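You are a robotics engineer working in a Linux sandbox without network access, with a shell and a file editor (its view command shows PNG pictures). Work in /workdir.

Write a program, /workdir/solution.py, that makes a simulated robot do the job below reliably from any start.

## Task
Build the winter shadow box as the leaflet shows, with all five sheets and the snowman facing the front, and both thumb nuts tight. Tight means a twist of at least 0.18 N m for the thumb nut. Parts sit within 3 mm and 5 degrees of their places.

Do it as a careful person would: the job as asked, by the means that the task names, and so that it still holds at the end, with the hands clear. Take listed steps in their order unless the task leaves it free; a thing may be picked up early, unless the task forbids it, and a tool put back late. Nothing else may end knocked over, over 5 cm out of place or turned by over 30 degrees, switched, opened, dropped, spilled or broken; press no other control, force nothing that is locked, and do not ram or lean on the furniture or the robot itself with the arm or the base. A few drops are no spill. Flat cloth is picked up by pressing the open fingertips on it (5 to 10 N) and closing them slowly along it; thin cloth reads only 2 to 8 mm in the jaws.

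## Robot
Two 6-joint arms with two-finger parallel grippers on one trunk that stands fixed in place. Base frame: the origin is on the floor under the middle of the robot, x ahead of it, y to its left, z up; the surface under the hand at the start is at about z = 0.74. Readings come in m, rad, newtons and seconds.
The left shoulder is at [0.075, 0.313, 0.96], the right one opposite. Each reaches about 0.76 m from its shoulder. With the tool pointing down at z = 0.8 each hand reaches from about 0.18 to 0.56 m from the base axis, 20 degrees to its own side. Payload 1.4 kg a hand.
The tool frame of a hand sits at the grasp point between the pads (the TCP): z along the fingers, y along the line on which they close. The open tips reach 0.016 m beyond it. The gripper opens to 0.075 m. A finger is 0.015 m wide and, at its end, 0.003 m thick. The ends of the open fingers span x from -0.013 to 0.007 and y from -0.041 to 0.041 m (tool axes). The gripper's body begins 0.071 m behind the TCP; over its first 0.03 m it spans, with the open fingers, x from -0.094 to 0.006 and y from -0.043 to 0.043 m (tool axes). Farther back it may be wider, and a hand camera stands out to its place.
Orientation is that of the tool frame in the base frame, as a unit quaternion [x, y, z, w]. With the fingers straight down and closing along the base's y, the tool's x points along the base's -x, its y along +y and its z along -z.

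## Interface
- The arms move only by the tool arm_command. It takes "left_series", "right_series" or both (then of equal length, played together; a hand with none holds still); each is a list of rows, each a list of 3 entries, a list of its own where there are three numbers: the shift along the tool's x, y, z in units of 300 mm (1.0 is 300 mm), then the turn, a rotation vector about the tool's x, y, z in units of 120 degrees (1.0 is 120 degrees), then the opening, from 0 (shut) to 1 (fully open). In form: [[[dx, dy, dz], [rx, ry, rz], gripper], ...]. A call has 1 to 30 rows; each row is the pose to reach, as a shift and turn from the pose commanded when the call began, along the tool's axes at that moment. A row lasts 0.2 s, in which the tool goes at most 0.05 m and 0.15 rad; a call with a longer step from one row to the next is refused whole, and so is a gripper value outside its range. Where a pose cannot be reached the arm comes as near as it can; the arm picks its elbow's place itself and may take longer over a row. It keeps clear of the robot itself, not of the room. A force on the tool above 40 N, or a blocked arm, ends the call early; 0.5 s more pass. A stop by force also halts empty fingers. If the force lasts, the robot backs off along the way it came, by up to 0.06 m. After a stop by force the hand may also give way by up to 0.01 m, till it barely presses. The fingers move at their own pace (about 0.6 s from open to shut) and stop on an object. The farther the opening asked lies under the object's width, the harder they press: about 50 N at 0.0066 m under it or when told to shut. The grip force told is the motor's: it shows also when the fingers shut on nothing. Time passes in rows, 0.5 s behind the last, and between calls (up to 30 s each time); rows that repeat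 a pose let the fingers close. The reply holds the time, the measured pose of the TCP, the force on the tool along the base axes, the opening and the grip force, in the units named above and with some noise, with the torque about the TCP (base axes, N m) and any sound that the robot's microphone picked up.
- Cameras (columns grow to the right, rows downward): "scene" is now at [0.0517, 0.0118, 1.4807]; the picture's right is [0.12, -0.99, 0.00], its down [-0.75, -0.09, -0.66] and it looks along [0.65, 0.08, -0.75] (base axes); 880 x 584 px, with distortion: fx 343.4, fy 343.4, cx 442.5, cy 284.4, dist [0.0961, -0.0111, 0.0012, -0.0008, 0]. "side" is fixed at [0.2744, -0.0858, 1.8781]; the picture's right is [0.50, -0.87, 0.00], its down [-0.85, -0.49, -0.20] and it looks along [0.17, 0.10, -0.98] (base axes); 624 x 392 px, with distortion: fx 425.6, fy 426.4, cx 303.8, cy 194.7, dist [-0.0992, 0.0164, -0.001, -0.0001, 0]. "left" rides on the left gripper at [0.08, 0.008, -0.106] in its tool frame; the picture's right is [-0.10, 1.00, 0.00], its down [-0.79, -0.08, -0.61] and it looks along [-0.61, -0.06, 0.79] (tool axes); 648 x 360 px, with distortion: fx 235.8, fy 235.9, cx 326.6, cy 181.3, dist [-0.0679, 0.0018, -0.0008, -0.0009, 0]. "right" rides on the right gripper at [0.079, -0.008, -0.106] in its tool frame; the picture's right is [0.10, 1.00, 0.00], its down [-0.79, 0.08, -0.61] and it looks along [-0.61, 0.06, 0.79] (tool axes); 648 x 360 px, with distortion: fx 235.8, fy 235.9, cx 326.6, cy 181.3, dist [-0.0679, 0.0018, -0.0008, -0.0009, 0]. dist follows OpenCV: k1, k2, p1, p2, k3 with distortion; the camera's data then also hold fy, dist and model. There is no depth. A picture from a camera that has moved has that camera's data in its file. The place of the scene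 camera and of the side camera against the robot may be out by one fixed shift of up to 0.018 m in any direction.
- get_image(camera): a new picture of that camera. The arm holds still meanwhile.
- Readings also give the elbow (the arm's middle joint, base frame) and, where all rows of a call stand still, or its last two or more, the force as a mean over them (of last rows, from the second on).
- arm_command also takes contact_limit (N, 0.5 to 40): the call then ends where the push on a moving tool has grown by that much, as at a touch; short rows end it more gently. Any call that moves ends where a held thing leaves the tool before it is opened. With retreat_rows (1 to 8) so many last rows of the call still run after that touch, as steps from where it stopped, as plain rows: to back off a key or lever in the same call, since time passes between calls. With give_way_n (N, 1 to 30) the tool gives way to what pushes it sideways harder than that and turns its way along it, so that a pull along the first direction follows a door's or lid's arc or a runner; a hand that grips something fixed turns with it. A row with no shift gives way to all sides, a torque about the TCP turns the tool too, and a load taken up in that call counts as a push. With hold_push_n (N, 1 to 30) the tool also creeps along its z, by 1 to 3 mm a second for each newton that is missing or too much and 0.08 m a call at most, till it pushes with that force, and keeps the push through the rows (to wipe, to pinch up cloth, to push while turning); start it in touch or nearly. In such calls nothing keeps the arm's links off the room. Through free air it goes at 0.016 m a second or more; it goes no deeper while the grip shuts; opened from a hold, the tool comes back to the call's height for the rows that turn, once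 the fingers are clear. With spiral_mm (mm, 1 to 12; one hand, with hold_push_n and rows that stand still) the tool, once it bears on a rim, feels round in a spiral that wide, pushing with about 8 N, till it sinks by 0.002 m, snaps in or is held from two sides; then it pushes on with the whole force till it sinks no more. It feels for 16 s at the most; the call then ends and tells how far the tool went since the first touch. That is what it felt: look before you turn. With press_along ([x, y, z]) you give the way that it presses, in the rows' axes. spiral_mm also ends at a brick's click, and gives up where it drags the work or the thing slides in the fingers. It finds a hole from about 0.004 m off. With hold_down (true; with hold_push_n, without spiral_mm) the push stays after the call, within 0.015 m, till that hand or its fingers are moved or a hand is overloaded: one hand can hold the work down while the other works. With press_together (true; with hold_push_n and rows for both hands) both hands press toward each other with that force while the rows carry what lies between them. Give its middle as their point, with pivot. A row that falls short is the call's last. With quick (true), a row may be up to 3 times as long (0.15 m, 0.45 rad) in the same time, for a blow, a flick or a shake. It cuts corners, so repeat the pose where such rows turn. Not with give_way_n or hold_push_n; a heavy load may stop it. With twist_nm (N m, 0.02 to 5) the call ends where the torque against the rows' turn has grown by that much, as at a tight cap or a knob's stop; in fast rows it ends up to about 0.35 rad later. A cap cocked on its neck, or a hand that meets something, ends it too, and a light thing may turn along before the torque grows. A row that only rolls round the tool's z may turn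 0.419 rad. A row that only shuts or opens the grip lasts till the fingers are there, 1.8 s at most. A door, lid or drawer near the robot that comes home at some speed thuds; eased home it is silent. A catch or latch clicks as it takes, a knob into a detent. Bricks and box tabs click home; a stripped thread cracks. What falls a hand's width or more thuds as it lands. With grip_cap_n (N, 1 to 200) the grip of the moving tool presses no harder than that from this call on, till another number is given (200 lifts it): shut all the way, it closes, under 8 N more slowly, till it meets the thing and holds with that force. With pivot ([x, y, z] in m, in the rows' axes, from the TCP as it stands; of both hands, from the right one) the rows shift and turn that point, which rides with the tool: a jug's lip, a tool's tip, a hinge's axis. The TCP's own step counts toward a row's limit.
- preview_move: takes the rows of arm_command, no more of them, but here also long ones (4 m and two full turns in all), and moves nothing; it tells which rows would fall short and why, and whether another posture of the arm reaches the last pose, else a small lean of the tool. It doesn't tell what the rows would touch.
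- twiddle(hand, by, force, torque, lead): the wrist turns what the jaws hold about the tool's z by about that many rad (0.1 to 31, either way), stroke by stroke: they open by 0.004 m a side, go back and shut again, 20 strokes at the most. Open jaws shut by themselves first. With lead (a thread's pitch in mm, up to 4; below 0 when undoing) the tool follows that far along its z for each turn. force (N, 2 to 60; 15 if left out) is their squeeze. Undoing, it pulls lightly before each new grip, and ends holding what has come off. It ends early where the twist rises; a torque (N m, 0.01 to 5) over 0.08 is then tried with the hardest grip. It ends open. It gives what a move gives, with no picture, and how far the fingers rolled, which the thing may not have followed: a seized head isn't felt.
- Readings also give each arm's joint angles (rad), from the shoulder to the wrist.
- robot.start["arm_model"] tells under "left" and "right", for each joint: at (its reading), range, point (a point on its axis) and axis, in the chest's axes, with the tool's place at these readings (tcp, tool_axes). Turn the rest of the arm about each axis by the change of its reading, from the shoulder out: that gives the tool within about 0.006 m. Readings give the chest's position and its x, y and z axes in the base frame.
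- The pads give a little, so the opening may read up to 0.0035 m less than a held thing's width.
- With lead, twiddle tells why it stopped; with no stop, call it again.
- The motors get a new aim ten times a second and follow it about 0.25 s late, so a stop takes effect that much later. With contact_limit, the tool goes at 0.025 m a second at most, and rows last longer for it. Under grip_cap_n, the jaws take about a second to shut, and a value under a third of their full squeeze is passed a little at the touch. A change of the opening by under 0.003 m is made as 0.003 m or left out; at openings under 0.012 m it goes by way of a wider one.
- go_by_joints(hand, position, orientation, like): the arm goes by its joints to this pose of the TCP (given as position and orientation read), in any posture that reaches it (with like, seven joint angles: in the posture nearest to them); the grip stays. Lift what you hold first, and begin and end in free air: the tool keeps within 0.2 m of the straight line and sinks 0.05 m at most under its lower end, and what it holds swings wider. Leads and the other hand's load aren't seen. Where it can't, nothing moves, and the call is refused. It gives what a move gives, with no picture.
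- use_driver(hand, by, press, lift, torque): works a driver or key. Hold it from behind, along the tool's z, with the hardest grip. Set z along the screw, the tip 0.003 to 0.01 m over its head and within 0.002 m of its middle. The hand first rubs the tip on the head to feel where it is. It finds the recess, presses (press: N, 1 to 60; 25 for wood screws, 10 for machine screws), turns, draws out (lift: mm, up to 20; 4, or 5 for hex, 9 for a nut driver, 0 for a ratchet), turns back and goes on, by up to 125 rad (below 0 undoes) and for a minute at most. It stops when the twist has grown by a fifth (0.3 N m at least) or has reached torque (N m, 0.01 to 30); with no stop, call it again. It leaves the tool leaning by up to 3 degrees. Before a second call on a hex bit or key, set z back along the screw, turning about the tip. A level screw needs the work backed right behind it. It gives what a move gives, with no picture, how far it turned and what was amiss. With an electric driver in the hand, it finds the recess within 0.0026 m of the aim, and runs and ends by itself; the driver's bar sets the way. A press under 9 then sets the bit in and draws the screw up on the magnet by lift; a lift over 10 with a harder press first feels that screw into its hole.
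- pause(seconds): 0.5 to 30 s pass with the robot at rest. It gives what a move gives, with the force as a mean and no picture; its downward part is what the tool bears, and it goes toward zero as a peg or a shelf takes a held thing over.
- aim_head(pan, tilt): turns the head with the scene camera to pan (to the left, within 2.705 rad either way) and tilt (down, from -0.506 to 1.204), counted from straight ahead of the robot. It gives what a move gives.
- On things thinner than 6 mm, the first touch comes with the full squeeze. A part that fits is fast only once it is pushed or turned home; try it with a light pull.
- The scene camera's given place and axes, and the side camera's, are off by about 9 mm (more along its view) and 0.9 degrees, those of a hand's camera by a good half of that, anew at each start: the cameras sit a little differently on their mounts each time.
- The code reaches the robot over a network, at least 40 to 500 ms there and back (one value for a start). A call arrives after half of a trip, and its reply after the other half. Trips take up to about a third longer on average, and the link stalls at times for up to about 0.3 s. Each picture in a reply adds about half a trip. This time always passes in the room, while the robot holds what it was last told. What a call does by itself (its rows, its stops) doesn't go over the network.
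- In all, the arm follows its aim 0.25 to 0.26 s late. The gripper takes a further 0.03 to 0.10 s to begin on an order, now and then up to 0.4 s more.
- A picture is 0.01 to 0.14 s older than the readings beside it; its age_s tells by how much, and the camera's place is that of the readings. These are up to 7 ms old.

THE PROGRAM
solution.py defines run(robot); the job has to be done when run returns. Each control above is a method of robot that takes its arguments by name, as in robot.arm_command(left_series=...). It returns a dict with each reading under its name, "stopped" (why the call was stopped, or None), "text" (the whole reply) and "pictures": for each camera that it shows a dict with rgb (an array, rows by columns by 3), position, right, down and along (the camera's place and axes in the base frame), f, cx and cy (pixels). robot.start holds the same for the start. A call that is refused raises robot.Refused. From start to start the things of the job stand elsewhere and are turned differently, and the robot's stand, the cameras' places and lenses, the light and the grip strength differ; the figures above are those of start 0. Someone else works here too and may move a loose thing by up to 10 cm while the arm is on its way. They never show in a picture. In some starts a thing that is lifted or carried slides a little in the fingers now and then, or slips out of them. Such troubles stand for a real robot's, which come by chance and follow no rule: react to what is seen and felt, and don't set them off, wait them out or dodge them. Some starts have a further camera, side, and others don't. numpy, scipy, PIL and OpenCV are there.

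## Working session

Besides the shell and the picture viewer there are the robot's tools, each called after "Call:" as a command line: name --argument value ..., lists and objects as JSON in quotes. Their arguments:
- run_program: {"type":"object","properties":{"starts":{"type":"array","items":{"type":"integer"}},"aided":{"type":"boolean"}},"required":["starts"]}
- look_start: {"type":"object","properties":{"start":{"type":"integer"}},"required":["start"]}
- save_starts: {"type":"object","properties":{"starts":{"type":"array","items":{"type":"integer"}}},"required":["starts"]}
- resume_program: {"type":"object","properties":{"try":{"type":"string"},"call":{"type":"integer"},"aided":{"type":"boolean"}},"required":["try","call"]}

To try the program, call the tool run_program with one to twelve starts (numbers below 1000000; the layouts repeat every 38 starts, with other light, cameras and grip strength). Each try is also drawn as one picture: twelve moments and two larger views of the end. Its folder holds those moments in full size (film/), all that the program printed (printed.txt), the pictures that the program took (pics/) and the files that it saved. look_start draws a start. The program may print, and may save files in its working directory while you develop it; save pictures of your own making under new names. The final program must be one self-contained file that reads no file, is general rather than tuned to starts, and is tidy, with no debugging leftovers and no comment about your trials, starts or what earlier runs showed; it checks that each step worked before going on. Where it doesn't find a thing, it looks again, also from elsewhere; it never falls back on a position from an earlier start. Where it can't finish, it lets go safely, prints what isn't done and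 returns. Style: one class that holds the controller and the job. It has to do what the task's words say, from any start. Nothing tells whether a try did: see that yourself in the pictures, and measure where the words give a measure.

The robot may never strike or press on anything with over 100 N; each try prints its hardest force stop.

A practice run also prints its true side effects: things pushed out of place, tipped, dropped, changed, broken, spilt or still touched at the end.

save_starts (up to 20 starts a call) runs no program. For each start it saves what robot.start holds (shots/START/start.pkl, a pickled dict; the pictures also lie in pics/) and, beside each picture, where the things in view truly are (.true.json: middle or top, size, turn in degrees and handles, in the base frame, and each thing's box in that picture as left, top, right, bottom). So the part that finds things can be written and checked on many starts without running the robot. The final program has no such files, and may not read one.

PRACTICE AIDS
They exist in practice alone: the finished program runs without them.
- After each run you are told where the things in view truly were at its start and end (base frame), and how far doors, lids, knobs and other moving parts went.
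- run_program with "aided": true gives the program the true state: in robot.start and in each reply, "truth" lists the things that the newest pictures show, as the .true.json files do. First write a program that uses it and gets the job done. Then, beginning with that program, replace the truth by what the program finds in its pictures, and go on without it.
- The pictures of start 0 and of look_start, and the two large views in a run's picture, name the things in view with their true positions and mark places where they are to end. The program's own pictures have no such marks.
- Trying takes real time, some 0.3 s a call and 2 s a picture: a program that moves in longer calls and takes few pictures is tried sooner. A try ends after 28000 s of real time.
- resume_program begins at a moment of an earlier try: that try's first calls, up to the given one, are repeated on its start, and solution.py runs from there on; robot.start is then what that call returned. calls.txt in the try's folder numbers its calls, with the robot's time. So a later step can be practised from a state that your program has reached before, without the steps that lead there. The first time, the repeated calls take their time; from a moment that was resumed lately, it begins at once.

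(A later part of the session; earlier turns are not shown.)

```bash
cd /workdir && cp -r src /tmp/src_bak3 && cat > e2.py <<'E'
from ed import sub
sub('src/a_head.py','''def slack(q):''','''def sharpened(hand, q, T, weights):
    """Joint angles near q that agree with a reading of the tool's pose; weights tell how much finer that is."""
    here, points, axes = skeleton(hand, q)
    weights = np.repeat(weights, 3)
    rows = np.vstack([jacobian(here, points, axes) * weights[:, None], np.eye(6)])
    return q + np.linalg.lstsq(rows, np.r_[untwist(inv(here) @ T) * weights, np.zeros(6)], rcond=None)[0]


def slack(q):''')
sub('src/e_control.py','''        """The motors' angles, sharpened by the finer reading of the tool's pose."""
        q = np.delete(self.reading[hand + "_joint angles"], 2)
        T, points, axes = skeleton(hand, q)
        weights = np.repeat([5.0, 0.8], 3)
        rows = np.vstack([jacobian(T, points, axes) * weights[:, None], np.eye(6)])
        miss = untwist(inv(T) @ self.read_tool(hand)) * weights
        return q + np.linalg.lstsq(rows, np.r_[miss, np.zeros(6)], rcond=None)[0]
''','''        return sharpened(hand, np.delete(self.reading[hand + "_joint angles"], 2), self.read_tool(hand), (5.0, 0.8))
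''')
sub('src/e_control.py','''            tool = self.read_tool(hand)
            self.arms[hand] = SimpleNamespace(
                sent=tool, q=self.read_joints(hand), play=np.zeros(6), strain=np.zeros(6), lag=LAG.copy(), plan=None,
                jaw=self.opening(hand), sure=True, eye=inv(tool) @ make_view(robot.start["pictures"][hand]).pose)
''','''            q = self.read_joints(hand)
            self.arms[hand] = SimpleNamespace(
                sent=self.read_tool(hand), sure=True, q=q, play=np.zeros(6), strain=np.zeros(6), lag=LAG.copy(), plan=None,
                jaw=self.opening(hand), eye=inv(forward(hand, q)) @ make_view(robot.start["pictures"][hand]).pose)
''')
s=open('src/f_look.py').read()
a=s.index('    def view_of('); b=s.index('    def mark_robot(')
s=s[:a]+s[b:]
s=s.replace('''        return self.view_of(camera, self.robot.get_image(camera=camera)["pictures"][camera])
''','''        """A view, taken once the arm is steady, whose pose is calibrated and in which the robot's parts are marked."""
        for _ in range(4):
            view = make_view(self.robot.get_image(camera=camera)["pictures"][camera])
            view.camera = camera
            if camera not in SIDE:
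                break
            arm, before = self.arms[camera], self.tool(camera)
            self.follow(arm, sharpened(camera, arm.q, view.pose @ inv(arm.eye), (12.0, 6.0)))
            view.pose = self.tool(camera) @ self.eye(camera)
            if np.linalg.norm(self.tool(camera)[:3, 3] - before[:3, 3]) < 0.0015:
                break
        self.mark_robot(view)
        return view
''')
open('src/f_look.py','w').write(s)
sub('src/c_vision.py','''    return max((fit_pose([view], lambda eye: outline, shift @ box, [0.02] * 3 + [0.08] * 3, own=own, reaches=reaches)
                for shift in shifts for reaches in ((6, 4, 3, 2, 2), (3, 3, 2, 2))), key=lambda fit: fit.match)
''','''    searches = [(3, 3, 2, 2, 2), (6, 6, 5, 5, 4, 4, 3, 3, 2, 2)] + [(12, 9, 7, 5, 4, 3, 2, 2)] * (span > 0)
    return max((fit_pose([view], lambda eye: outline, shift @ box, [0.02] * 3 + [0.08] * 3, own=own, reaches=reaches)
                for shift in shifts for reaches in searches), key=lambda fit: fit.match)
''')
s=open('src/j_job.py').read()
a=s.index('    def haul('); b=s.index('    def wall_grips(')
s=s[:a]+'''    def move_both(self, goals, force=None):
        """Moves both hands at once, in straight lines and about as far each; force holds what each is to exert."""
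        count = max(len(between(self.tool(hand), goals[hand], 0.008, 0.04)) for hand in SIDE)
        shares = np.arange(1, count + 2).clip(max=count) / count
        paths = {hand: self.leg(hand, self.joints(hand), self.solve(hand, goals[hand]), True, shares) for hand in SIDE}
        return self.drive(paths, force and {hand: [force[hand]] * len(shares) for hand in SIDE})

    def haul(self, starts, goals, press):
        """Slides the board with both hands, which go level from their starts to their goals and press down a little."""
        ways = {hand: apply(goals[hand], PINCH) - apply(starts[hand], PINCH) for hand in SIDE}
        steps = math.ceil(max(map(np.linalg.norm, ways.values())) / 0.012)
        force = {hand: 3.5 * unit(way) - [0, 0, press] for hand, way in ways.items()}
        for k in itertools.chain(range(1, steps + 1), [steps] * 8):
            poses = {hand: [pose(ways[hand] * share / steps) @ starts[hand] for share in (k - 0.5, k)] for hand in SIDE}
            if not self.drive({hand: [self.solve(hand, T) for T in poses[hand]] for hand in SIDE},
                              {hand: [force[hand]] * 2 for hand in SIDE}):
                break
            misses = {hand: apply(poses[hand][1], PINCH) - apply(self.tool(hand), PINCH) for hand in SIDE}
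            print("DBG haul", k, [(m*1000).round(1).tolist() for m in misses.values()], [f.round(1).tolist() for f in force.values()]) if k % 4 == 0 or k == steps else 0
            for hand, miss in misses.items():
                force[hand] = np.clip(force[hand] + miss * [80, 60, 0], -16, 16)
            if k == steps and all(misses[hand] @ unit(ways[hand]) < 0.002 for hand in SIDE):
                break
        self.move_both({hand: self.tool(hand) for hand in SIDE}, {hand: [0, 0.7 * s, 0] for hand, s in SIDE.items()})

    def find_board_again(self, expected):
        """After the board has been slid to about a known pose, lifts the hands away and has them look where it is."""
        self.state[48:] = *expected[:2, 3], heading(expected)
        self.loosen_box(0.005, 0.02)
        for hand in SIDE:
            self.straight(hand, self.within_reach(hand, shifted(self.tool(hand), dz=0.09)))
            self.park(hand)
        for _ in range(2):
            seen = 0
            for hand, s in SIDE.items():
                for yaw in (20, 60):
                    view = self.look_at(hand, apply(self.box, (0, 0, 0.06)), -s * yaw * DEG, 60 * DEG, 0.27, PARTS)
                    seen += self.sight_box(view, search=True)
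                self.park(hand)
            if seen > 1:
                return
            self.find_box(self.snap("scene"))
        raise Trouble("the box is not found again")

    def draw_board_near(self):
        """Pulls the board, by the frame's walls, to where the hands reach all of the box from above."""
        shift = WORK_X - self.box[0, 3]
        for hand in SIDE:
            self.park(hand)
        for hand in SIDE:
            self.grip(hand, 0.046)
            self.travel(hand, self.off_wall(hand, self.wall_grips()[hand]))
            self.sight_box(self.snap(hand))
        self.move_both(self.wall_grips())
        held = [0.018 < self.grip(hand, 0.0, 40) < 0.026 for hand in SIDE]
        before = {hand: self.tool(hand) for hand in SIDE}
        if all(held):
            self.haul(before, {hand: shifted(T, dx=shift - 0.004) for hand, T in before.items()}, 2.0)
        slid = np.mean([apply(self.tool(hand), PINCH) - apply(before[hand], PINCH) for hand in SIDE], 0)
        for hand in SIDE:
            self.grip(hand, 0.05)
        self.move_both({hand: self.off_wall(hand, self.tool(hand)) for hand in SIDE})
        self.find_board_again(shifted(self.box, *slid[:2]))
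        self.find("roof", *FIGURES, *NUTS)

    @staticmethod
    def off_wall(hand, T):
        """A tool pose just clear of a wall that is gripped at T, with the wrist turned away from the other arm."""
        R = rx(-SIDE[hand] * 5 * DEG) @ rz(-SIDE[hand] * 9 * DEG) @ T[:3, :3]
        return pose(apply(T, PINCH) + [-0.035, 0.004 * SIDE[hand], 0.015], R) @ pose(-PINCH)

'''+s[b:]
s=s.replace('''        return any(self.clearance(hand, self.solve(hand, shifted(grip, dx=dx, dz=dz)), 0.042, solids) < 0.008
                   for hand, grip in self.wall_grips().items() for dx, dz in ((0, 0), (-0.035, 0.015)))
''','''        return any(self.clearance(hand, self.solve(hand, T), 0.05, solids) < 0.008
                   for hand, grip in self.wall_grips().items() for T in (grip, self.off_wall(hand, grip)))
''')
a=s.index('    def edge_pushes('); b=s.index('    def sits(')
s=s[:a]+'''    @staticmethod
    def edge_pushes(box):
        """The tool poses in which the shut fingertips stand on the table and bear on the board's front edge."""
        return {hand: box @ pose((BOARD_LOW[0] - 0.003, s * 0.18, 0.001), ry(-5 * DEG) @ aim(-s * 90 * DEG))
                @ pose((0, 0, -0.016)) for hand, s in SIDE.items()}

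    def push_board_back(self):
        """Pushes the board, by its front edge, to where it was found."""
        for _ in range(3):
            starts, goals = self.edge_pushes(shifted(self.box, dx=-0.008)), self.edge_pushes(self.home_of_box)
            if max(goals[hand][0, 3] - starts[hand][0, 3] for hand in SIDE) < 0.018:
                return
            for hand in SIDE:
                self.park(hand)
                self.grip(hand, 0.0, 20)
            for hand, T in starts.items():
                self.travel(hand, shifted(T, dx=-0.004, dz=0.03))
                self.straight(hand, T, 0.006, force=[0, 0, -1.5])
            self.haul(starts, goals, 1.5)
            self.move_both({hand: shifted(self.tool(hand), dx=-0.012, dz=0.012) for hand in SIDE})
            self.find_board_again(self.home_of_box)
            print("DBG pushed", untwist(inv(self.home_of_box) @ self.box)*1000)

'''+s[b:]
s=s.replace('''        self.draw_board_near()
        self.mark("pulled")''','''        for _ in range(3):
            if self.box[0, 3] > WORK_X + 0.015:
                self.draw_board_near()
        self.mark("pulled")''')
open('src/j_job.py','w').write(s)
E
python3 e2.py && python3 mk.py b1.py && grep -n "view_of" src/* dev.py; python3 t23.py "[2,34]"
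```

```text
2: | sno:l0.6 fir:r0.3 nig:l0.4 vil:l0.6 fir:l0.6 sno:l0.6 fro:l0.6 roo:r0.2 fir:r1.0a fir:r0.7(211,12) sec:r0.7(0,211) 22s
34: sno:r1.8a | sno:r0.6 fir:r0.3L fir:r1.4a fir:r0.4 nig:l0.4 vil:l0.6 fir:l0.6 sno:l0.6 fro:l0.6 roo:r0.2 fir:r1.0a fir:r0.7(211,12) sec:r0.7(0,211) 39s
```

```bash
cd /workdir && cat > t54.py <<'E'
from lib import *
for k in (20,23,26,29,32):
    b,v=from_pic('035_start7',k); name='snowman'; T=b.where(name); free=b.unclaimed(name); S=b.solids(name)
    al=lambda at: free(at) & (np.linalg.norm(at - T[:3, 3], axis=1) < 0.06)
    print(k,[(round(h.colour,2),lies(h.pose),((h.pose[:3,3]-T[:3,3])*1000).round(0)) for h in b.seek(v,SNOWMAN,al)], [(round(h.match,2),((h.pose[:3,3]-T[:3,3])*1000).round(0)) for h in b.spot(v,SNOWMAN,al,S)])
    for h in b.seek(v,SNOWMAN,al)[:1]:
        for dz in (0,.008,.016):
            eye=v.pose[:3,3]; s=apply(h.pose,(0,0,.03))-eye; P=pose(-s*dz/s[2])@h.pose
            f=b.fit_resting([v],SNOWMAN,P,S); print('   ',dz,round(f.match,2),((f.pose[:3,3]-T[:3,3])*1000).round(0))
E
python3 t54.py
```

```text
20 [(0.66, True, array([-9.,  3., -0.]))] [(0.48, array([-9.,  2., -5.]))]
    0 0.48 [-9.  2. -5.]
    0.008 0.79 [ -2.   4. -14.]
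    0.016 0.78 [  0.   4. -16.]
23 [(0.75, True, array([-7., -8., -0.]))] [(0.44, array([-6., -6., -2.]))]
    0 0.44 [-6. -6. -2.]
    0.008 0.83 [ -3.   2. -13.]
    0.016 0.94 [ -3.   4. -17.]
26 [(0.78, True, array([-5., 15.,  0.])), (0.43, False, array([-13., -13., -15.]))] [(0.45, array([-6., 15., -0.])), (0.37, array([-12., -13., -15.]))]
    0 0.45 [-6. 15. -0.]
    0.008 0.47 [-3.  9. -8.]
    0.016 0.85 [ -1.   2. -15.]
29 [(0.7, True, array([-7., -2.,  0.]))] [(0.54, array([-6., -2., -1.]))]
    0 0.54 [-6. -2. -1.]
    0.008 0.64 [ -3.   2. -10.]
    0.016 0.84 [  1.   5. -16.]
32 [(0.74, True, array([-9., 10., -0.]))] [(0.45, array([-9.,  8., -2.]))]
    0 0.45 [-9.  8. -2.]
    0.008 0.75 [ -2.   3. -13.]
    0.016 0.81 [ -0.   3. -15.]
```

```bash
cd /workdir && cat > e3.py <<'E'
from ed import sub
sub('src/j_job.py','''            for yaw, elevation, reach in ((20, 50, 0.33), (60, 60, 0.3), (-10, 35, 0.3), (35, 70, 0.28), (80, 45, 0.3),
                                          (10, 55, 0.27), (45, 40, 0.27)):
                view = self.look_at(hand, apply(self.box, (-0.01, 0, 0.05)), -s * yaw * DEG, elevation * DEG, reach)
                seen += self.sight_box(view, search=seen < 2)
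                calibrated = calibrated or self.calibrate_eye(hand)
                if seen == 5:
''','''            for yaw, elevation, reach in ((20, 50, 0.33), (60, 60, 0.3), (-10, 35, 0.3), (35, 70, 0.28), (80, 45, 0.3),
                                          (70, 30, 0.46), (10, 55, 0.27), (45, 40, 0.27)):
                view = self.look_at(hand, apply(self.box, (-0.01, 0, 0.05)), -s * yaw * DEG, elevation * DEG, reach)
                seen += self.sight_box(view, search=seen < 2 or reach > 0.4)
                calibrated = calibrated or self.calibrate_eye(hand)
                if seen == 6:
''')
E
python3 e3.py && python3 mk.py b1.py
```

```text
(no output)
```

Call:
run_program --starts '[7,9,23,2,34,10,12,17,30,37]' --aided true

```text
start 7: the program ran to its end; ended at 429 s after 218 calls; force stops 0; side effects: none; picture: runs/037_start7/film.png
truly, at the start (base frame, m): night sky sheet middle [0.482, 0.373, 0.799], turned -90.0 degrees; village sheet middle [0.617, 0.373, 0.799], turned -90.0 degrees; fir wood sheet middle [0.437, 0.373, 0.799], turned -90.0 degrees; snowdrift sheet middle [0.572, 0.373, 0.799], turned -90.0 degrees; front arch sheet middle [0.527, 0.373, 0.799], turned -90.0 degrees; shadow box roof middle [0.585, -0.09, 0.764], turned -90.0 degrees; wooden snowman figure middle [0.511, -0.276, 0.752], turned -4.0 degrees; wooden fir figure middle [0.448, -0.278, 0.752], turned -51.0 degrees; thumb nut middle [0.463, -0.017, 0.755], turned 16.0 degrees; thumb nut middle [0.42, -0.093, 0.755], turned -96.0 degrees
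truly, at the end (base frame, m): night sky sheet middle [0.503, 0.362, 0.799], turned -94.0 degrees; village sheet middle [0.635, 0.351, 0.799], turned -94.0 degrees; fir wood sheet middle [0.46, 0.365, 0.799], turned -94.0 degrees; snowdrift sheet middle [0.591, 0.355, 0.799], turned -94.0 degrees; front arch sheet middle [0.548, 0.358, 0.799], turned -94.0 degrees; shadow box roof middle [0.572, -0.107, 0.764], turned -94.0 degrees; wooden snowman figure middle [0.511, -0.28, 0.752], turned -10.0 degrees; wooden fir figure middle [0.448, -0.278, 0.752], turned -51.0 degrees; thumb nut middle [0.455, -0.025, 0.755], turned 12.0 degrees; thumb nut middle [0.407, -0.098, 0.755], turned -100.0 degrees

    ~~~~~~~~~~~~^^^^^^
  File "solution.py", line 1294, in examine
    raise Trouble(f"the {name} cannot be made out")
<run_path>.Trouble: the snowman cannot be made out
DBG haul 4 [[23.7, 1.5, -1.3], [0.7, 0.3, -0.2]] [[5.9, 0.3, -1.5], [0.8, -0.9, -1.5]]
DBG haul 8 [[7.4, 2.7, -3.8], [2.5, 2.9, 0.0]] [[4.7, 0.7, -1.5], [1.2, -0.4, -1.5]]
DBG haul 12 [[6.4, 0.2, -4.3], [3.4, 1.9, 0.6]] [[5.5, 1.0, -1.5], [0.5, -0.3, -1.5]]
DBG haul 12 [[6.1, 0.0, -4.4], [1.3, 2.1, 0.6]] [[6.0, 1.0, -1.5], [0.8, -0.2, -1.5]]
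DBG haul 12 [[5.9, -0.1, -4.5], [0.4, 1.9, -0.3]] [[6.5, 1.0, -1.5], [0.9, -0.1, -1.5]]
DBG haul 12 [[5.8, -0.0, -4.5], [-1.6, 0.5, 0.3]] [[7.0, 1.0, -1.5], [0.9, 0.0, -1.5]]
DBG haul 12 [[3.8, -0.1, -4.9], [-2.6, -0.3, -1.9]] [[7.4, 1.0, -1.5], [0.8, 0.0, -1.5]]
DBG haul 12 [[3.4, -0.1, -4.9], [-3.1, -0.9, -2.8]] [[7.8, 1.0, -1.5], [0.6, 0.0, -1.5]]
DBG haul 12 [[3.2, -0.1, -4.8], [-2.2, -0.4, 0.0]] [[8.0, 0.9, -1.5], [0.3, -0.0, -1.5]]
DBG haul 12 [[2.6, -0.4, -5.0], [-2.1, -0.5, 0.3]] [[8.3, 0.9, -1.5], [0.2, -0.1, -1.5]]
DBG haul 12 [[2.3, -0.3, -5.0], [-2.1, -0.3, -0.7]] [[8.5, 0.9, -1.5], [-0.0, -0.1, -1.5]]
[165 p39] DBG sight left 0.15 0.51 692 [ -39.7  -20.3   -3.4  -15.8   30.2 -169. ]
[167 p40] DBG sight left 0.15 0.48 492 [ -38.8  -14.3   -0.5   -4.3   -1.1 -172.6]
[171 p41] DBG sight right 0.15 0.44 502 [  12.1  -31.5   -3.1   -3.2   12.4 -136.7]
[174 p42] DBG sight right 0.15 0.38 516 [-30.2  -5.4 -15.6 -38.5 112.   16.5]
[176 p43] [178 p44] DBG sight left 0.15 0.83 707 [ -8.4 -13.5   0.   -0.1   0.2 -30.4]
[180 p45] DBG sight left 0.15 0.92 417 [-0.7 -0.3  1.1  0.5 -1.7 -0.6]
[184 p46] DBG sight right 0.15 0.92 507 [ 2.   3.9 -0.8 -4.1 -2.6 -4.9]
[188 p47] DBG sight right 0.15 0.86 472 [  8.3  10.2  25.6  56.9 -39.4   4.3]
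DBG pushed [ -31.4  -17.4    0.     0.     0.  -183.5]
DBG haul 4 [[-6.4, 1.2, -0.0], [5.1, 6.8, 4.3]] [[1.3, -0.6, -1.5], [4.9, 0.2, -1.5]]
DBG haul 6 [[-4.0, 0.6, -0.1], [-35.8, -13.1, -10.8]] [[0.2, -0.4, -1.5], [6.0, 1.0, -1.5]]
[209 p48] DBG sight left 0.15 0.8 664 [  7.8 -16.7   0.3   0.3  -0.3 -89.1]
[211 p49] DBG sight left 0.15 0.91 425 [ 0.3  0.9  0.5  2.  -0.5 -3.8]
[215 p50] DBG sight right 0.15 0.91 523 [ -4.3  -6.1  -9.2 -16.   10.9 -10.4]
[217 p51] DBG sight right 0.15 0.89 519 [  3.2   2.   -6.8 -14.2  14.  -11.7]
DBG pushed [  4.5 -11.    0.    0.    0.  -79.4]
Not done: snowman, fir, night sky, village, fir wood, snowdrift, front arch, roof, first nut, second nut

=== end call 218 clock 428.6 cpu 48

start 9: the program ran to its end; ended at 1369 s after 663 calls; force stops 0; side effects: none; picture: runs/037_start9/film.png
truly, at the start (base frame, m): night sky sheet middle [0.482, 0.173, 0.799], turned -90.0 degrees; village sheet middle [0.617, 0.173, 0.799], turned -90.0 degrees; fir wood sheet middle [0.437, 0.173, 0.799], turned -90.0 degrees; snowdrift sheet middle [0.572, 0.173, 0.799], turned -90.0 degrees; front arch sheet middle [0.527, 0.173, 0.799], turned -90.0 degrees; shadow box roof middle [0.585, -0.29, 0.764], turned -90.0 degrees; wooden snowman figure middle [0.412, -0.202, 0.778], turned 11.0 degrees; wooden fir figure middle [0.321, -0.315, 0.753], turned 114.0 degrees; thumb nut middle [0.472, -0.202, 0.755], turned 90.0 degrees; thumb nut middle [0.436, -0.283, 0.755], turned 10.0 degrees
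truly, at the end (base frame, m): night sky sheet middle [0.571, -0.065, 0.811], turned -90.0 degrees; village sheet middle [0.551, -0.065, 0.811], turned -90.0 degrees; fir wood sheet middle [0.531, -0.064, 0.811], turned -90.0 degrees; snowdrift sheet middle [0.511, -0.064, 0.811], turned -90.0 degrees; front arch sheet middle [0.491, -0.064, 0.811], turned -90.0 degrees; shadow box roof middle [0.532, -0.063, 0.877], turned -90.0 degrees; wooden snowman figure middle [0.457, -0.023, 0.79], turned -91.0 degrees; wooden fir figure middle [0.456, -0.108, 0.791], turned 18.0 degrees; thumb nut middle [0.53, -0.142, 0.877], turned 128.0 degrees; thumb nut middle [0.532, 0.015, 0.877], turned -3.0 degrees
 True [-0.08, -0.05, 0.06] [3.3, 2.4, 1.0] 0.0236 [-3.   1.5  3.3]
DBG stroke True [-0.17, 0.04, 0.05] [3.5, 1.7, 0.4] 0.0238 [-2.9  1.3  3.2]
DBG stroke True [-0.16, 0.01, 0.06] [3.8, 2.3, 1.6] 0.0238 [-2.6  1.4  2.6]
DBG stroke True [-0.12, -0.07, 0.07] [4.2, 2.1, 0.4] 0.0239 [-2.7  1.4  3.5]
DBG stroke True [-0.16, 0.03, 0.1] [2.7, 2.9, 1.3] 0.0239 [-2.6  1.3  3.6]
DBG stroke True [-0.14, 0.01, 0.06] [3.8, 3.1, 1.0] 0.0239 [-2.5  1.3  3. ]
DBG stop stopped in row 14 (right hand): the torque grew by the amount asked; the commanded pose is now the measured one []
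DBG stroke False [0.06, 0.06, 0.0] [0.2, 0.7, 1.0] 0.0236 [-3.3  2.2  1.7]
DBG torques [0.0, 0.39, 0.46, 0.5]
[617 p99] DBG sight right 0.0 0.96 97 [ 0.4 -1.2 -0.5  1.9 -0.3  6.7]
DBG refit roof 0.96 105 [-1.5 -0.2  0.4] TRUE [ 0.4  0.5 -1.4] yaw -180 vs -0.5 tilt 0 vs 0
DBG sits roof [1.1 0.5 0. ] 0.0 TRUE [-0.1  0.5 -1. ] yaw -180 vs -0.5 tilt 0 vs 0
[620 p100] DBG sight right 0.0 0.81 314 [-0.2 -1.1  0.1 -3.7 -0.1 -0.3]
DBG on stud 0.86 65 [ 0.2 -0.5 -0. ] TRUE [-1.2  0.8 -0.5] yaw 39 vs 0.0 tilt 0 vs 0

=== second nut call 620 clock 1265.0 cpu 53
DBG haul 4 [[-1.9, -0.6, -1.1], [-2.3, -0.6, -1.9]] [[3.9, -0.1, -1.5], [3.6, -0.3, -1.5]]
DBG haul 8 [[-0.8, -0.5, -1.6], [-0.3, 0.6, -2.3]] [[3.6, -0.2, -1.5], [3.3, -0.3, -1.5]]
DBG haul 12 [[-0.6, -0.6, -1.7], [-0.3, 0.3, -2.3]] [[3.5, -0.4, -1.5], [3.3, -0.2, -1.5]]
DBG haul 13 [[0.5, -0.8, -1.9], [0.5, 0.2, -2.8]] [[3.4, -0.4, -1.5], [3.3, -0.2, -1.5]]
[648 p101] DBG sight left 0.15 0.9 484 [-1.6 -1.5 -0.2  2.5 -5.9 -0.6]
[650 p102] DBG sight left 0.15 0.81 427 [-1.  -0.9 -0.3 -0.7 -4.4  0.3]
[653 p103] DBG sight right 0.15 0.9 478 [-1.1 -0.  -0.2 -0.4 -1.3 -4.9]
[655 p104] DBG sight right 0.15 0.77 457 [-0.4  0.2 -0.3 -2.1 -0.6  0.6]
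DBG pushed [-3.  -1.2  0.   0.   0.  -1.1]
[659 p105] DBG sight right 0.0 0.86 229 [-0.6 -0.  -0.2  2.5  1.5  4. ]
DBG refit snowman 0.8 150 [-0.7  1.3  0.3] TRUE [ 0.1  0.4 -0.8] yaw 179 vs 177.8 tilt 0 vs 0
DBG face 0.23 1 1 0.94
DBG face turn 0.8 TRUE [-0.3  0.4 -0.5] yaw 179 vs 178.6 tilt 0 vs 0
DBG sits snowman [0.2 0.5 0. ] -1.4 TRUE [-0.3  0.4 -0.5] yaw 179 vs 178.6 tilt 0 vs 0
[662 p106] DBG sight right 0.0 0.95 146 [-1.  -0.5 -0.5 -5.2  9.1 -6.1]
DBG refit fir 0.79 124 [ 0.3 -0.6  0.3] TRUE [-2.6  1.9 -0.3] yaw -72 vs 100.1 tilt 0 vs 0
DBG sits fir [ 1.9 -0.9  0. ] 0.0 TRUE [-2.9  1.8  0. ] yaw -72 vs 100.1 tilt 0 vs 0
The shadow box is built and both nuts are tight.

=== end call 663 clock 1368.5 cpu 57

start 23: the program ran to its end; ended at 1645 s after 718 calls; force stops 0; side effects: none; picture: runs/037_start23/film.png
truly, at the start (base frame, m): night sky sheet middle [0.482, 0.173, 0.799], turned -90.0 degrees; village sheet middle [0.617, 0.173, 0.799], turned -90.0 degrees; fir wood sheet middle [0.437, 0.173, 0.799], turned -90.0 degrees; snowdrift sheet middle [0.572, 0.173, 0.799], turned -90.0 degrees; front arch sheet middle [0.527, 0.173, 0.799], turned -90.0 degrees; shadow box roof middle [0.596, -0.332, 0.764], turned -77.0 degrees; wooden snowman figure middle [0.492, -0.343, 0.778], turned -82.0 degrees; wooden fir figure middle [0.352, -0.035, 0.753], turned -102.0 degrees; thumb nut middle [0.467, -0.268, 0.755], turned 164.0 degrees; thumb nut middle [0.439, -0.314, 0.755], turned 93.0 degrees; shadow box frame middle [0.513, -0.062, 0.815], turned -90.0 degrees; shadow box board middle [0.527, -0.062, 0.751], turned -90.0 degrees
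truly, at the end (base frame, m): night sky sheet middle [0.573, -0.066, 0.811], turned -91.0 degrees; village sheet middle [0.553, -0.065, 0.811], turned -91.0 degrees; fir wood sheet middle [0.533, -0.066, 0.811], turned -91.0 degrees; snowdrift sheet middle [0.513, -0.065, 0.811], turned -91.0 degrees; front arch sheet middle [0.493, -0.064, 0.811], turned -91.0 degrees; shadow box roof middle [0.533, -0.064, 0.877], turned -91.0 degrees; wooden snowman figure middle [0.459, -0.024, 0.79], turned -158.0 degrees; wooden fir figure middle [0.458, -0.109, 0.791], turned -38.0 degrees; thumb nut middle [0.532, -0.144, 0.877], turned 146.0 degrees; thumb nut middle [0.534, 0.013, 0.877], turned 108.0 degrees
[-1.7 -0.4  7.7 -2.9 -9.6 -3.6]
DBG find snowman scene [(0.91, 0.7, 1.0, False), (0.77, 0.44, 1.01, True)]
[705 p137] DBG sight right 0.0 0.74 261 [ 0.1  0.4 -0.2  4.4 -0.4  4.7]
DBG refit snowman 0.79 131 [ 0.5  0.6 -0.5] TRUE [-1.8 -0.7  0. ] yaw 113 vs 0.7 tilt 0 vs 0
DBG face 0.07 111 99 0.15
[708 p138] DBG sight right 0.0 0.77 261 [-0.3  0.4 -0.1  1.9 -0.8  4.5]
DBG refit snowman 0.66 131 [ 0.4  0.3 -0.6] TRUE [-1.8 -0.7  0.1] yaw 113 vs 0.7 tilt 0 vs 0
DBG face 0.02 116 117 0.1
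[711 p139] DBG sight right 0.0 0.67 330 [-0.4  0.5 -1.7  4.6  2.1  1.6]
DBG sight right 0.03 0.7 390 [-0.   0.7 -1.7  6.1 -2.6 -1.1]
DBG refit snowman 0.71 123 [-1.  -1.1 -0.6] TRUE [-0.6  0.7  0.1] yaw 113 vs 0.7 tilt 0 vs 0
DBG face 0.08 109 112 0.16
[714 p140] DBG sight right 0.0 0.73 263 [ 0.2  0.1  0.3  0.5 -1.4  1.7]
DBG refit snowman 0.79 131 [ 1.2  0.7 -0.5] TRUE [-1.7 -0.4 -0. ] yaw 113 vs 0.7 tilt 0 vs 0
DBG face 0.07 110 118 0.05
[717 p141] DBG sight right 0.0 0.8 232 [-0.2 -0.6 -0.9 -0.1  0.7  0. ]
DBG refit snowman 0.7 132 [ 0.4 -0.6 -0.5] TRUE [-1.8  0.4 -0. ] yaw 113 vs 0.7 tilt 0 vs 0
DBG face 0.07 112 68 0.08
check figures failed: the snowman cannot be made out
Traceback (most recent call last):
  File "solution.py", line 1586, in fetch
    self.take(name, plan)
    ~~~~~~~~~^^^^^^^^^^^^
  File "solution.py", line 1538, in take
    raise Moved(name)
<run_path>.Moved: snowman

During handling of the above exception, another exception occurred:

Traceback (most recent call last):
  File "solution.py", line 2058, in attempt
    step(*arguments)
    ~~~~^^^^^^^^^^^^
  File "solution.py", line 2082, in check_figures
    self.complete(name)
    ~~~~~~~~~~~~~^^^^^^
  File "solution.py", line 2039, in complete
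    if (self.fit_figure if name in FIGURES else self.fit_sheet if name in SLOTS
       ~~~~~~~~~~~~~~~~~~~~~~~~~~~~~~~~~~~~~~~~~~~~~~~~~~~~~~~~~~~~~~~~~~~~~~~~
  File "solution.py", line 1895, in fit_figure
    plan = self.bring(name, SEATS[name], 0.03)
  File "solution.py", line 1717, in bring
    plan = self.fetch(name, make_plan)
  File "solution.py", line 1591, in fetch
    self.examine(name)
    ~~~~~~~~~~~~^^^^^^
  File "solution.py", line 1294, in examine
    raise Trouble(f"the {name} cannot be made out")
<run_path>.Trouble: the snowman cannot be made out
Not done: snowman

=== end call 718 clock 1645.1 cpu 178

start 2: the program ran to its end; ended at 1440 s after 649 calls; force stops 0; side effects: none; picture: runs/037_start2/film.png
truly, at the start (base frame, m): night sky sheet middle [0.482, 0.223, 0.799], turned -90.0 degrees; village sheet middle [0.617, 0.223, 0.799], turned -90.0 degrees; fir wood sheet middle [0.437, 0.223, 0.799], turned -90.0 degrees; snowdrift sheet middle [0.572, 0.223, 0.799], turned -90.0 degrees; front arch sheet middle [0.527, 0.223, 0.799], turned -90.0 degrees; shadow box roof middle [0.61, -0.267, 0.764], turned 77.0 degrees; wooden snowman figure middle [0.413, -0.155, 0.778], turned 6.0 degrees; wooden fir figure middle [0.486, -0.223, 0.779], turned -143.0 degrees; thumb nut middle [0.472, -0.152, 0.755], turned 90.0 degrees; thumb nut middle [0.437, -0.212, 0.755], turned 90.0 degrees; shadow box frame middle [0.513, -0.012, 0.815], turned -90.0 degrees; shadow box board middle [0.527, -0.012, 0.751], turned -90.0 degrees
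truly, at the end (base frame, m): night sky sheet middle [0.577, -0.013, 0.811], turned -90.0 degrees; village sheet middle [0.557, -0.013, 0.811], turned -90.0 degrees; fir wood sheet middle [0.537, -0.013, 0.811], turned -90.0 degrees; snowdrift sheet middle [0.517, -0.013, 0.811], turned -90.0 degrees; front arch sheet middle [0.497, -0.013, 0.811], turned -90.0 degrees; shadow box roof middle [0.538, -0.012, 0.877], turned 90.0 degrees; wooden snowman figure middle [0.463, 0.028, 0.79], turned -89.0 degrees; wooden fir figure middle [0.463, -0.057, 0.791], turned -71.0 degrees; thumb nut middle [0.537, -0.091, 0.877], turned 127.0 degrees; thumb nut middle [0.538, 0.066, 0.877], turned 81.0 degrees
roke True [0.05, -0.2, 0.03] [2.4, 1.9, 1.2] 0.0238 [-3.2  1.   2. ]
DBG stroke True [-0.13, 0.15, 0.04] [2.2, 2.1, 0.3] 0.0238 [-3.   0.6  2.4]
DBG stroke True [-0.16, 0.12, 0.1] [4.1, 2.9, 2.2] 0.0238 [-3.8  0.7  1.2]
DBG stroke True [0.08, -0.2, 0.04] [2.9, 1.6, 1.5] 0.0238 [-3.6  1.   2.5]
DBG stroke True [0.05, -0.07, 0.05] [3.5, 1.8, 1.8] 0.0238 [-4.   0.6  2.1]
DBG stroke True [0.09, -0.26, 0.03] [2.9, 1.1, 0.4] 0.0238 [-3.6  0.9  2.1]
DBG stroke True [0.01, -0.12, 0.03] [2.7, 1.4, 1.1] 0.0238 [-3.   0.7  1.3]
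DBG stop stopped in row 14 (right hand): the torque grew by the amount asked; the commanded pose is now the measured one []
DBG stroke False [-0.08, -0.04, -0.04] [-0.5, 0.1, 0.0] 0.0238 [-3.5  1.5  0.4]
DBG torques [0.0, 0.35, 0.39, 0.44, 0.48]
[604 p107] DBG sight right 0.0 0.91 99 [ 0.3 -0.9 -1.7  3.2  8.2 -6.1]
DBG refit roof 0.93 107 [-1.2  0.3  1.7] TRUE [ 1.5  0.7 -2.7] yaw 0 vs -0.2 tilt 0 vs 0
DBG sits roof [1.3 0.7 0. ] 0.0 TRUE [-0.3  0.7 -1. ] yaw 0 vs -0.2 tilt 0 vs 0
[607 p108] DBG sight right 0.0 0.77 332 [-0.2 -0.9 -0.5 -1.3  2.3 -8.9]
DBG on stud 0.82 66 [ 0.2 -0.3  0.3] TRUE [ 0.1  0.9 -0.8] yaw 38 vs -0.0 tilt 0 vs 0

=== second nut call 607 clock 1330.0 cpu 65
DBG haul 4 [[10.5, -4.5, -1.3], [9.5, 2.9, -1.0]] [[4.5, -0.8, -1.5], [4.6, 0.6, -1.5]]
DBG haul 8 [[-7.7, -2.4, -2.2], [-6.1, -1.0, -2.5]] [[5.0, -1.6, -1.5], [4.5, 1.0, -1.5]]
DBG haul 12 [[-6.1, 0.2, -2.1], [-3.4, 0.4, -2.5]] [[4.6, -1.8, -1.5], [4.3, 1.0, -1.5]]
[634 p109] DBG sight left 0.15 0.93 454 [ 3.9 -0.4 -0.5  1.9 -5.4 -2.8]
[636 p110] DBG sight left 0.15 0.84 374 [-1.2 -0.5 -2.2 -0.6  0.7 -0.1]
[639 p111] DBG sight right 0.15 0.91 496 [-0.4 -0.2 -0.3 -0.1 -1.7 -4.9]
[641 p112] DBG sight right 0.15 0.73 477 [-0.1  0.6 -1.  -0.5 -2.4  1. ]
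DBG pushed [ 2.4 -0.1  0.   0.   0.  -3.5]
[645 p113] DBG sight right 0.0 0.82 244 [-0.2 -0.5 -0.1  4.3  3.8 10. ]
DBG refit snowman 0.8 157 [0.3 0.4 0. ] TRUE [-0.5 -0.1 -0.5] yaw -179 vs -179.2 tilt 0 vs 0
DBG face 0.15 0 0 0.47
DBG face turn -0.2 TRUE [-0.6 -0.1 -0.5] yaw -179 vs -179.4 tilt 0 vs 0
DBG sits snowman [0.5 0.1 0. ] 0.6 TRUE [-0.6 -0.1 -0.5] yaw -179 vs -179.4 tilt 0 vs 0
[648 p114] DBG sight right 0.0 0.85 172 [  0.5  -1.3   1.   -9.4 -11.9 -13.5]
DBG refit fir 0.7 125 [-0.8 -1.   1. ] TRUE [-1.2  0.9 -1. ] yaw -161 vs 80.0 tilt 0 vs 0
DBG sits fir [ 2.4 -0.9  0. ] 0.0 TRUE [-2.4  0.9  0. ] yaw -161 vs 80.0 tilt 0 vs 0
The shadow box is built and both nuts are tight.

=== end call 649 clock 1440.3 cpu 70

start 34: the program ran to its end; ended at 1491 s after 726 calls; force stops 0; side effects: none; picture: runs/037_start34/film.png
truly, at the start (base frame, m): night sky sheet middle [0.532, 0.223, 0.799], turned -90.0 degrees; village sheet middle [0.667, 0.223, 0.799], turned -90.0 degrees; fir wood sheet middle [0.487, 0.223, 0.799], turned -90.0 degrees; snowdrift sheet middle [0.622, 0.223, 0.799], turned -90.0 degrees; front arch sheet middle [0.577, 0.223, 0.799], turned -90.0 degrees; shadow box roof middle [0.635, -0.24, 0.764], turned -90.0 degrees; wooden snowman figure middle [0.399, -0.265, 0.752], turned 89.0 degrees; wooden fir figure middle [0.577, -0.422, 0.752], turned -157.0 degrees; thumb nut middle [0.522, -0.152, 0.755], turned 90.0 degrees; thumb nut middle [0.47, -0.19, 0.755], turned 162.0 degrees
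truly, at the end (base frame, m): night sky sheet middle [0.624, -0.011, 0.811], turned -90.0 degrees; village sheet middle [0.604, -0.011, 0.811], turned -90.0 degrees; fir wood sheet middle [0.584, -0.01, 0.811], turned -90.0 degrees; snowdrift sheet middle [0.564, -0.011, 0.811], turned -90.0 degrees; front arch sheet middle [0.544, -0.01, 0.811], turned -90.0 degrees; shadow box roof middle [0.584, -0.011, 0.877], turned -90.0 degrees; wooden snowman figure middle [0.509, 0.03, 0.79], turned -90.0 degrees; wooden fir figure middle [0.51, -0.056, 0.791], turned 126.0 degrees; thumb nut middle [0.584, -0.088, 0.877], turned 124.0 degrees; thumb nut middle [0.584, 0.069, 0.877], turned 145.0 degrees
[-0.16, 0.1, 0.08] [4.3, 2.3, 1.6] 0.0237 [-4.3  1.   3.8]
DBG stroke True [0.13, -0.14, 0.03] [2.8, 1.5, 0.0] 0.024 [-2.4  1.1  3.6]
DBG stroke True [0.14, -0.13, 0.14] [3.4, 2.5, 0.5] 0.024 [-1.8  1.1  3.3]
DBG stroke True [0.18, -0.31, 0.06] [1.6, 1.7, 0.9] 0.0237 [-2.3  0.9  2.5]
DBG stop stopped in row 16 (right hand): the torque grew by the amount asked; the commanded pose is now the measured one []
DBG stroke False [-0.05, -0.24, 0.13] [0.0, 0.2, 0.6] 0.0237 [-5.   0.5  1.9]
DBG torques [0.0, 0.24, 0.42, 0.52]
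[673 p114] DBG sight right 0.0 0.9 108 [ 1.2 -1.3 -0.9  1.1  2.  -4.6]
DBG refit roof 0.93 102 [-1.3 -0.   1. ] TRUE [ 0.3  0.7 -2. ] yaw -180 vs -0.3 tilt 0 vs 0
DBG sits roof [-0.2 -0.8  0. ] 0.0 TRUE [-0.7  0.7 -1. ] yaw -180 vs -0.3 tilt 0 vs 0
[676 p115] DBG sight right 0.0 0.79 335 [ 0.1 -0.2 -0.  -1.6  0.9 -8.2]
DBG on stud 0.86 65 [ 0.3 -0.3 -0.2] TRUE [-1.4  0.6 -0.3] yaw 34 vs -0.0 tilt 0 vs 1

=== second nut call 676 clock 1378.5 cpu 76
DBG haul 4 [[5.8, -1.0, -2.0], [4.5, 1.7, -1.6]] [[3.9, 0.0, -1.5], [4.9, 0.5, -1.5]]
DBG haul 8 [[-0.4, -0.6, -2.2], [-4.6, 0.0, -1.9]] [[4.1, -0.5, -1.5], [4.4, 0.4, -1.5]]
DBG haul 12 [[0.4, 0.1, -2.5], [0.3, -0.1, -2.3]] [[4.0, -0.7, -1.5], [3.7, 0.3, -1.5]]
DBG haul 16 [[0.2, 1.0, -2.8], [0.3, -0.0, -3.1]] [[4.0, -0.6, -1.5], [3.7, 0.4, -1.5]]
[708 p116] DBG sight left 0.15 0.9 410 [ 4.  -0.6  2.9 -1.6 -7.  -0.2]
[710 p117] DBG sight left 0.15 0.85 400 [-0.7  0.5  2.5 -0.1  0.3  1.3]
[713 p118] DBG sight right 0.15 0.94 473 [-4.9  2.7 -0.1 -0.7 -1.9 -0.6]
[715 p119] DBG sight right 0.15 0.78 464 [-1.4  1.9  1.1 -1.2 -2.6  0.5]
DBG pushed [ 1.2 -0.2  0.   0.   0.  -4.4]
[719 p120] DBG sight right 0.0 0.84 269 [-1.9  0.1  0.1  7.8 -0.1 14.1]
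DBG refit snowman 0.83 156 [-0.6  0.4  0.5] TRUE [-0.8 -1.2 -1. ] yaw -180 vs 179.7 tilt 0 vs 0
DBG face 0.16 359 1 0.42
DBG face turn 0.2 TRUE [-1.3 -1.1 -0.5] yaw -180 vs 179.9 tilt 0 vs 0
DBG sits snowman [0.4 1.3 0. ] -0.1 TRUE [-1.3 -1.1 -0.5] yaw -180 vs 179.9 tilt 0 vs 0
[722 p121] DBG sight right 0.0 0.8 232 [-1.  -1.1  0.2 -7.3 -0.8 -9.2]
DBG refit fir 0.56 124 [-1.3 -0.1  0.8] TRUE [-1.1  0.5 -0.8] yaw 36 vs -80.0 tilt 0 vs 0
[725 p122] DBG sight right 0.0 0.86 246 [-1.5 -0.3 -0.1 -2.3  0.9 -2.8]
DBG refit fir 0.71 122 [-1.2  1.4  0.6] TRUE [-1.2 -0.9 -0.6] yaw 36 vs -80.0 tilt 0 vs 0
DBG sits fir [1.8 0.1 0. ] 0.0 TRUE [-1.8 -1.2  0. ] yaw 36 vs -80.0 tilt 0 vs 0
The shadow box is built and both nuts are tight.

=== end call 726 clock 1490.8 cpu 81

start 10: the program ran to its end; ended at 1438 s after 702 calls; force stops 0; side effects: none; picture: runs/037_start10/film.png
truly, at the start (base frame, m): night sky sheet middle [0.482, 0.323, 0.799], turned -90.0 degrees; village sheet middle [0.617, 0.323, 0.799], turned -90.0 degrees; fir wood sheet middle [0.437, 0.323, 0.799], turned -90.0 degrees; snowdrift sheet middle [0.572, 0.323, 0.799], turned -90.0 degrees; front arch sheet middle [0.527, 0.323, 0.799], turned -90.0 degrees; shadow box roof middle [0.584, -0.233, 0.764], turned 138.0 degrees; wooden snowman figure middle [0.413, -0.192, 0.778], turned 120.0 degrees; wooden fir figure middle [0.424, -0.332, 0.752], turned 8.0 degrees; thumb nut middle [0.48, -0.083, 0.755], turned -99.0 degrees; thumb nut middle [0.441, -0.142, 0.755], turned -155.0 degrees
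truly, at the end (base frame, m): night sky sheet middle [0.573, 0.094, 0.811], turned -86.0 degrees; village sheet middle [0.553, 0.093, 0.811], turned -86.0 degrees; fir wood sheet middle [0.533, 0.091, 0.811], turned -86.0 degrees; snowdrift sheet middle [0.513, 0.09, 0.811], turned -86.0 degrees; front arch sheet middle [0.493, 0.089, 0.811], turned -86.0 degrees; shadow box roof middle [0.532, 0.091, 0.877], turned 94.0 degrees; wooden snowman figure middle [0.458, 0.127, 0.79], turned -86.0 degrees; wooden fir figure middle [0.461, 0.042, 0.791], turned -79.0 degrees; thumb nut middle [0.538, 0.013, 0.877], turned -112.0 degrees; thumb nut middle [0.528, 0.17, 0.877], turned -134.0 degrees
BG refit snowman 0.78 169 [-1.4  0.8  0.5] TRUE [-1.2  0.7 -1. ] yaw 179 vs -179.9 tilt 0 vs 0
DBG approach [-2.8  0.3 -1.5]
DBG approach [-1.2  0.9 -1. ]
DBG at grasp [-1.5 -0.9  0.1  0.2 -8.3 -0.1]
DBG gripped 0.0238 [ -3.4  -1.6   0.7   2.3 -13.2  -1.6]
[685 p119] DBG held snowman resting 0.61 135 [ -0.7  -0.4  -0.2  -0.7 -43.2   1. ] TRUE [-0.4  0.8  1.1] yaw -180 vs -179.8 tilt 1 vs 2
[688 p120] DBG sight left 0.0 0.86 168 [ 0.1 -0.  -0.4 -0.1  1.   1.4]
DBG held snowman  0.65 130 [ 0.3  0.2  1.2 10.7 86.3 -1.1] TRUE [-2.2  1.  -0.1] yaw 179 vs -180.0 tilt 1 vs 5
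DBG hover [-0.1  0.7  9.8 -2.7  0.  -1. ]
DBG lowered [-0.3  0.6  0.9  2.3  5.9 -2.4]
[691 p121] DBG held snowman  0.6 126 [  -0.1    0.8    1.    19.7 -117.    -1.5] TRUE [-0.5  0.5  0.8] yaw -180 vs 179.7 tilt 6 vs 7
DBG lowered [-0.6 -0.   0.9  0.2  0.5  0.3]
[698 p122] DBG sight left 0.0 0.96 166 [-0.1  0.5 -0.   2.8 -2.6  7.7]
DBG refit snowman 0.84 155 [0.1 0.  0.1] TRUE [ 1.   0.3 -1.2] yaw -180 vs -179.9 tilt 0 vs 0
DBG face 0.26 286 1 0.53
DBG face turn -71.5 TRUE [ 0.2  0.3 -0.5] yaw -180 vs 108.5 tilt 0 vs 0
DBG sits snowman [1.5 0.4 0. ] -71.5 TRUE [ 0.2  0.3 -0.5] yaw -180 vs 108.5 tilt 0 vs 0
[701 p123] DBG sight left 0.0 0.91 171 [-0.7 -0.5 -0.  -1.7  1.6 -1.1]
DBG refit snowman 0.76 148 [-0.1 -0.3  0.1] TRUE [ 0.4  0.7 -0.6] yaw -180 vs 108.5 tilt 0 vs 0
DBG face 0.11 284 70 0.31
DBG face turn -77.3 TRUE [ 0.3  0.7 -0.5] yaw -180 vs 31.2 tilt 0 vs 0
check figures failed: no hand can carry the snowman from where it is
Traceback (most recent call last):
  File "solution.py", line 2058, in attempt
    step(*arguments)
    ~~~~^^^^^^^^^^^^
  File "solution.py", line 2082, in check_figures
    self.complete(name)
    ~~~~~~~~~~~~~^^^^^^
  File "solution.py", line 2039, in complete
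    if (self.fit_figure if name in FIGURES else self.fit_sheet if name in SLOTS
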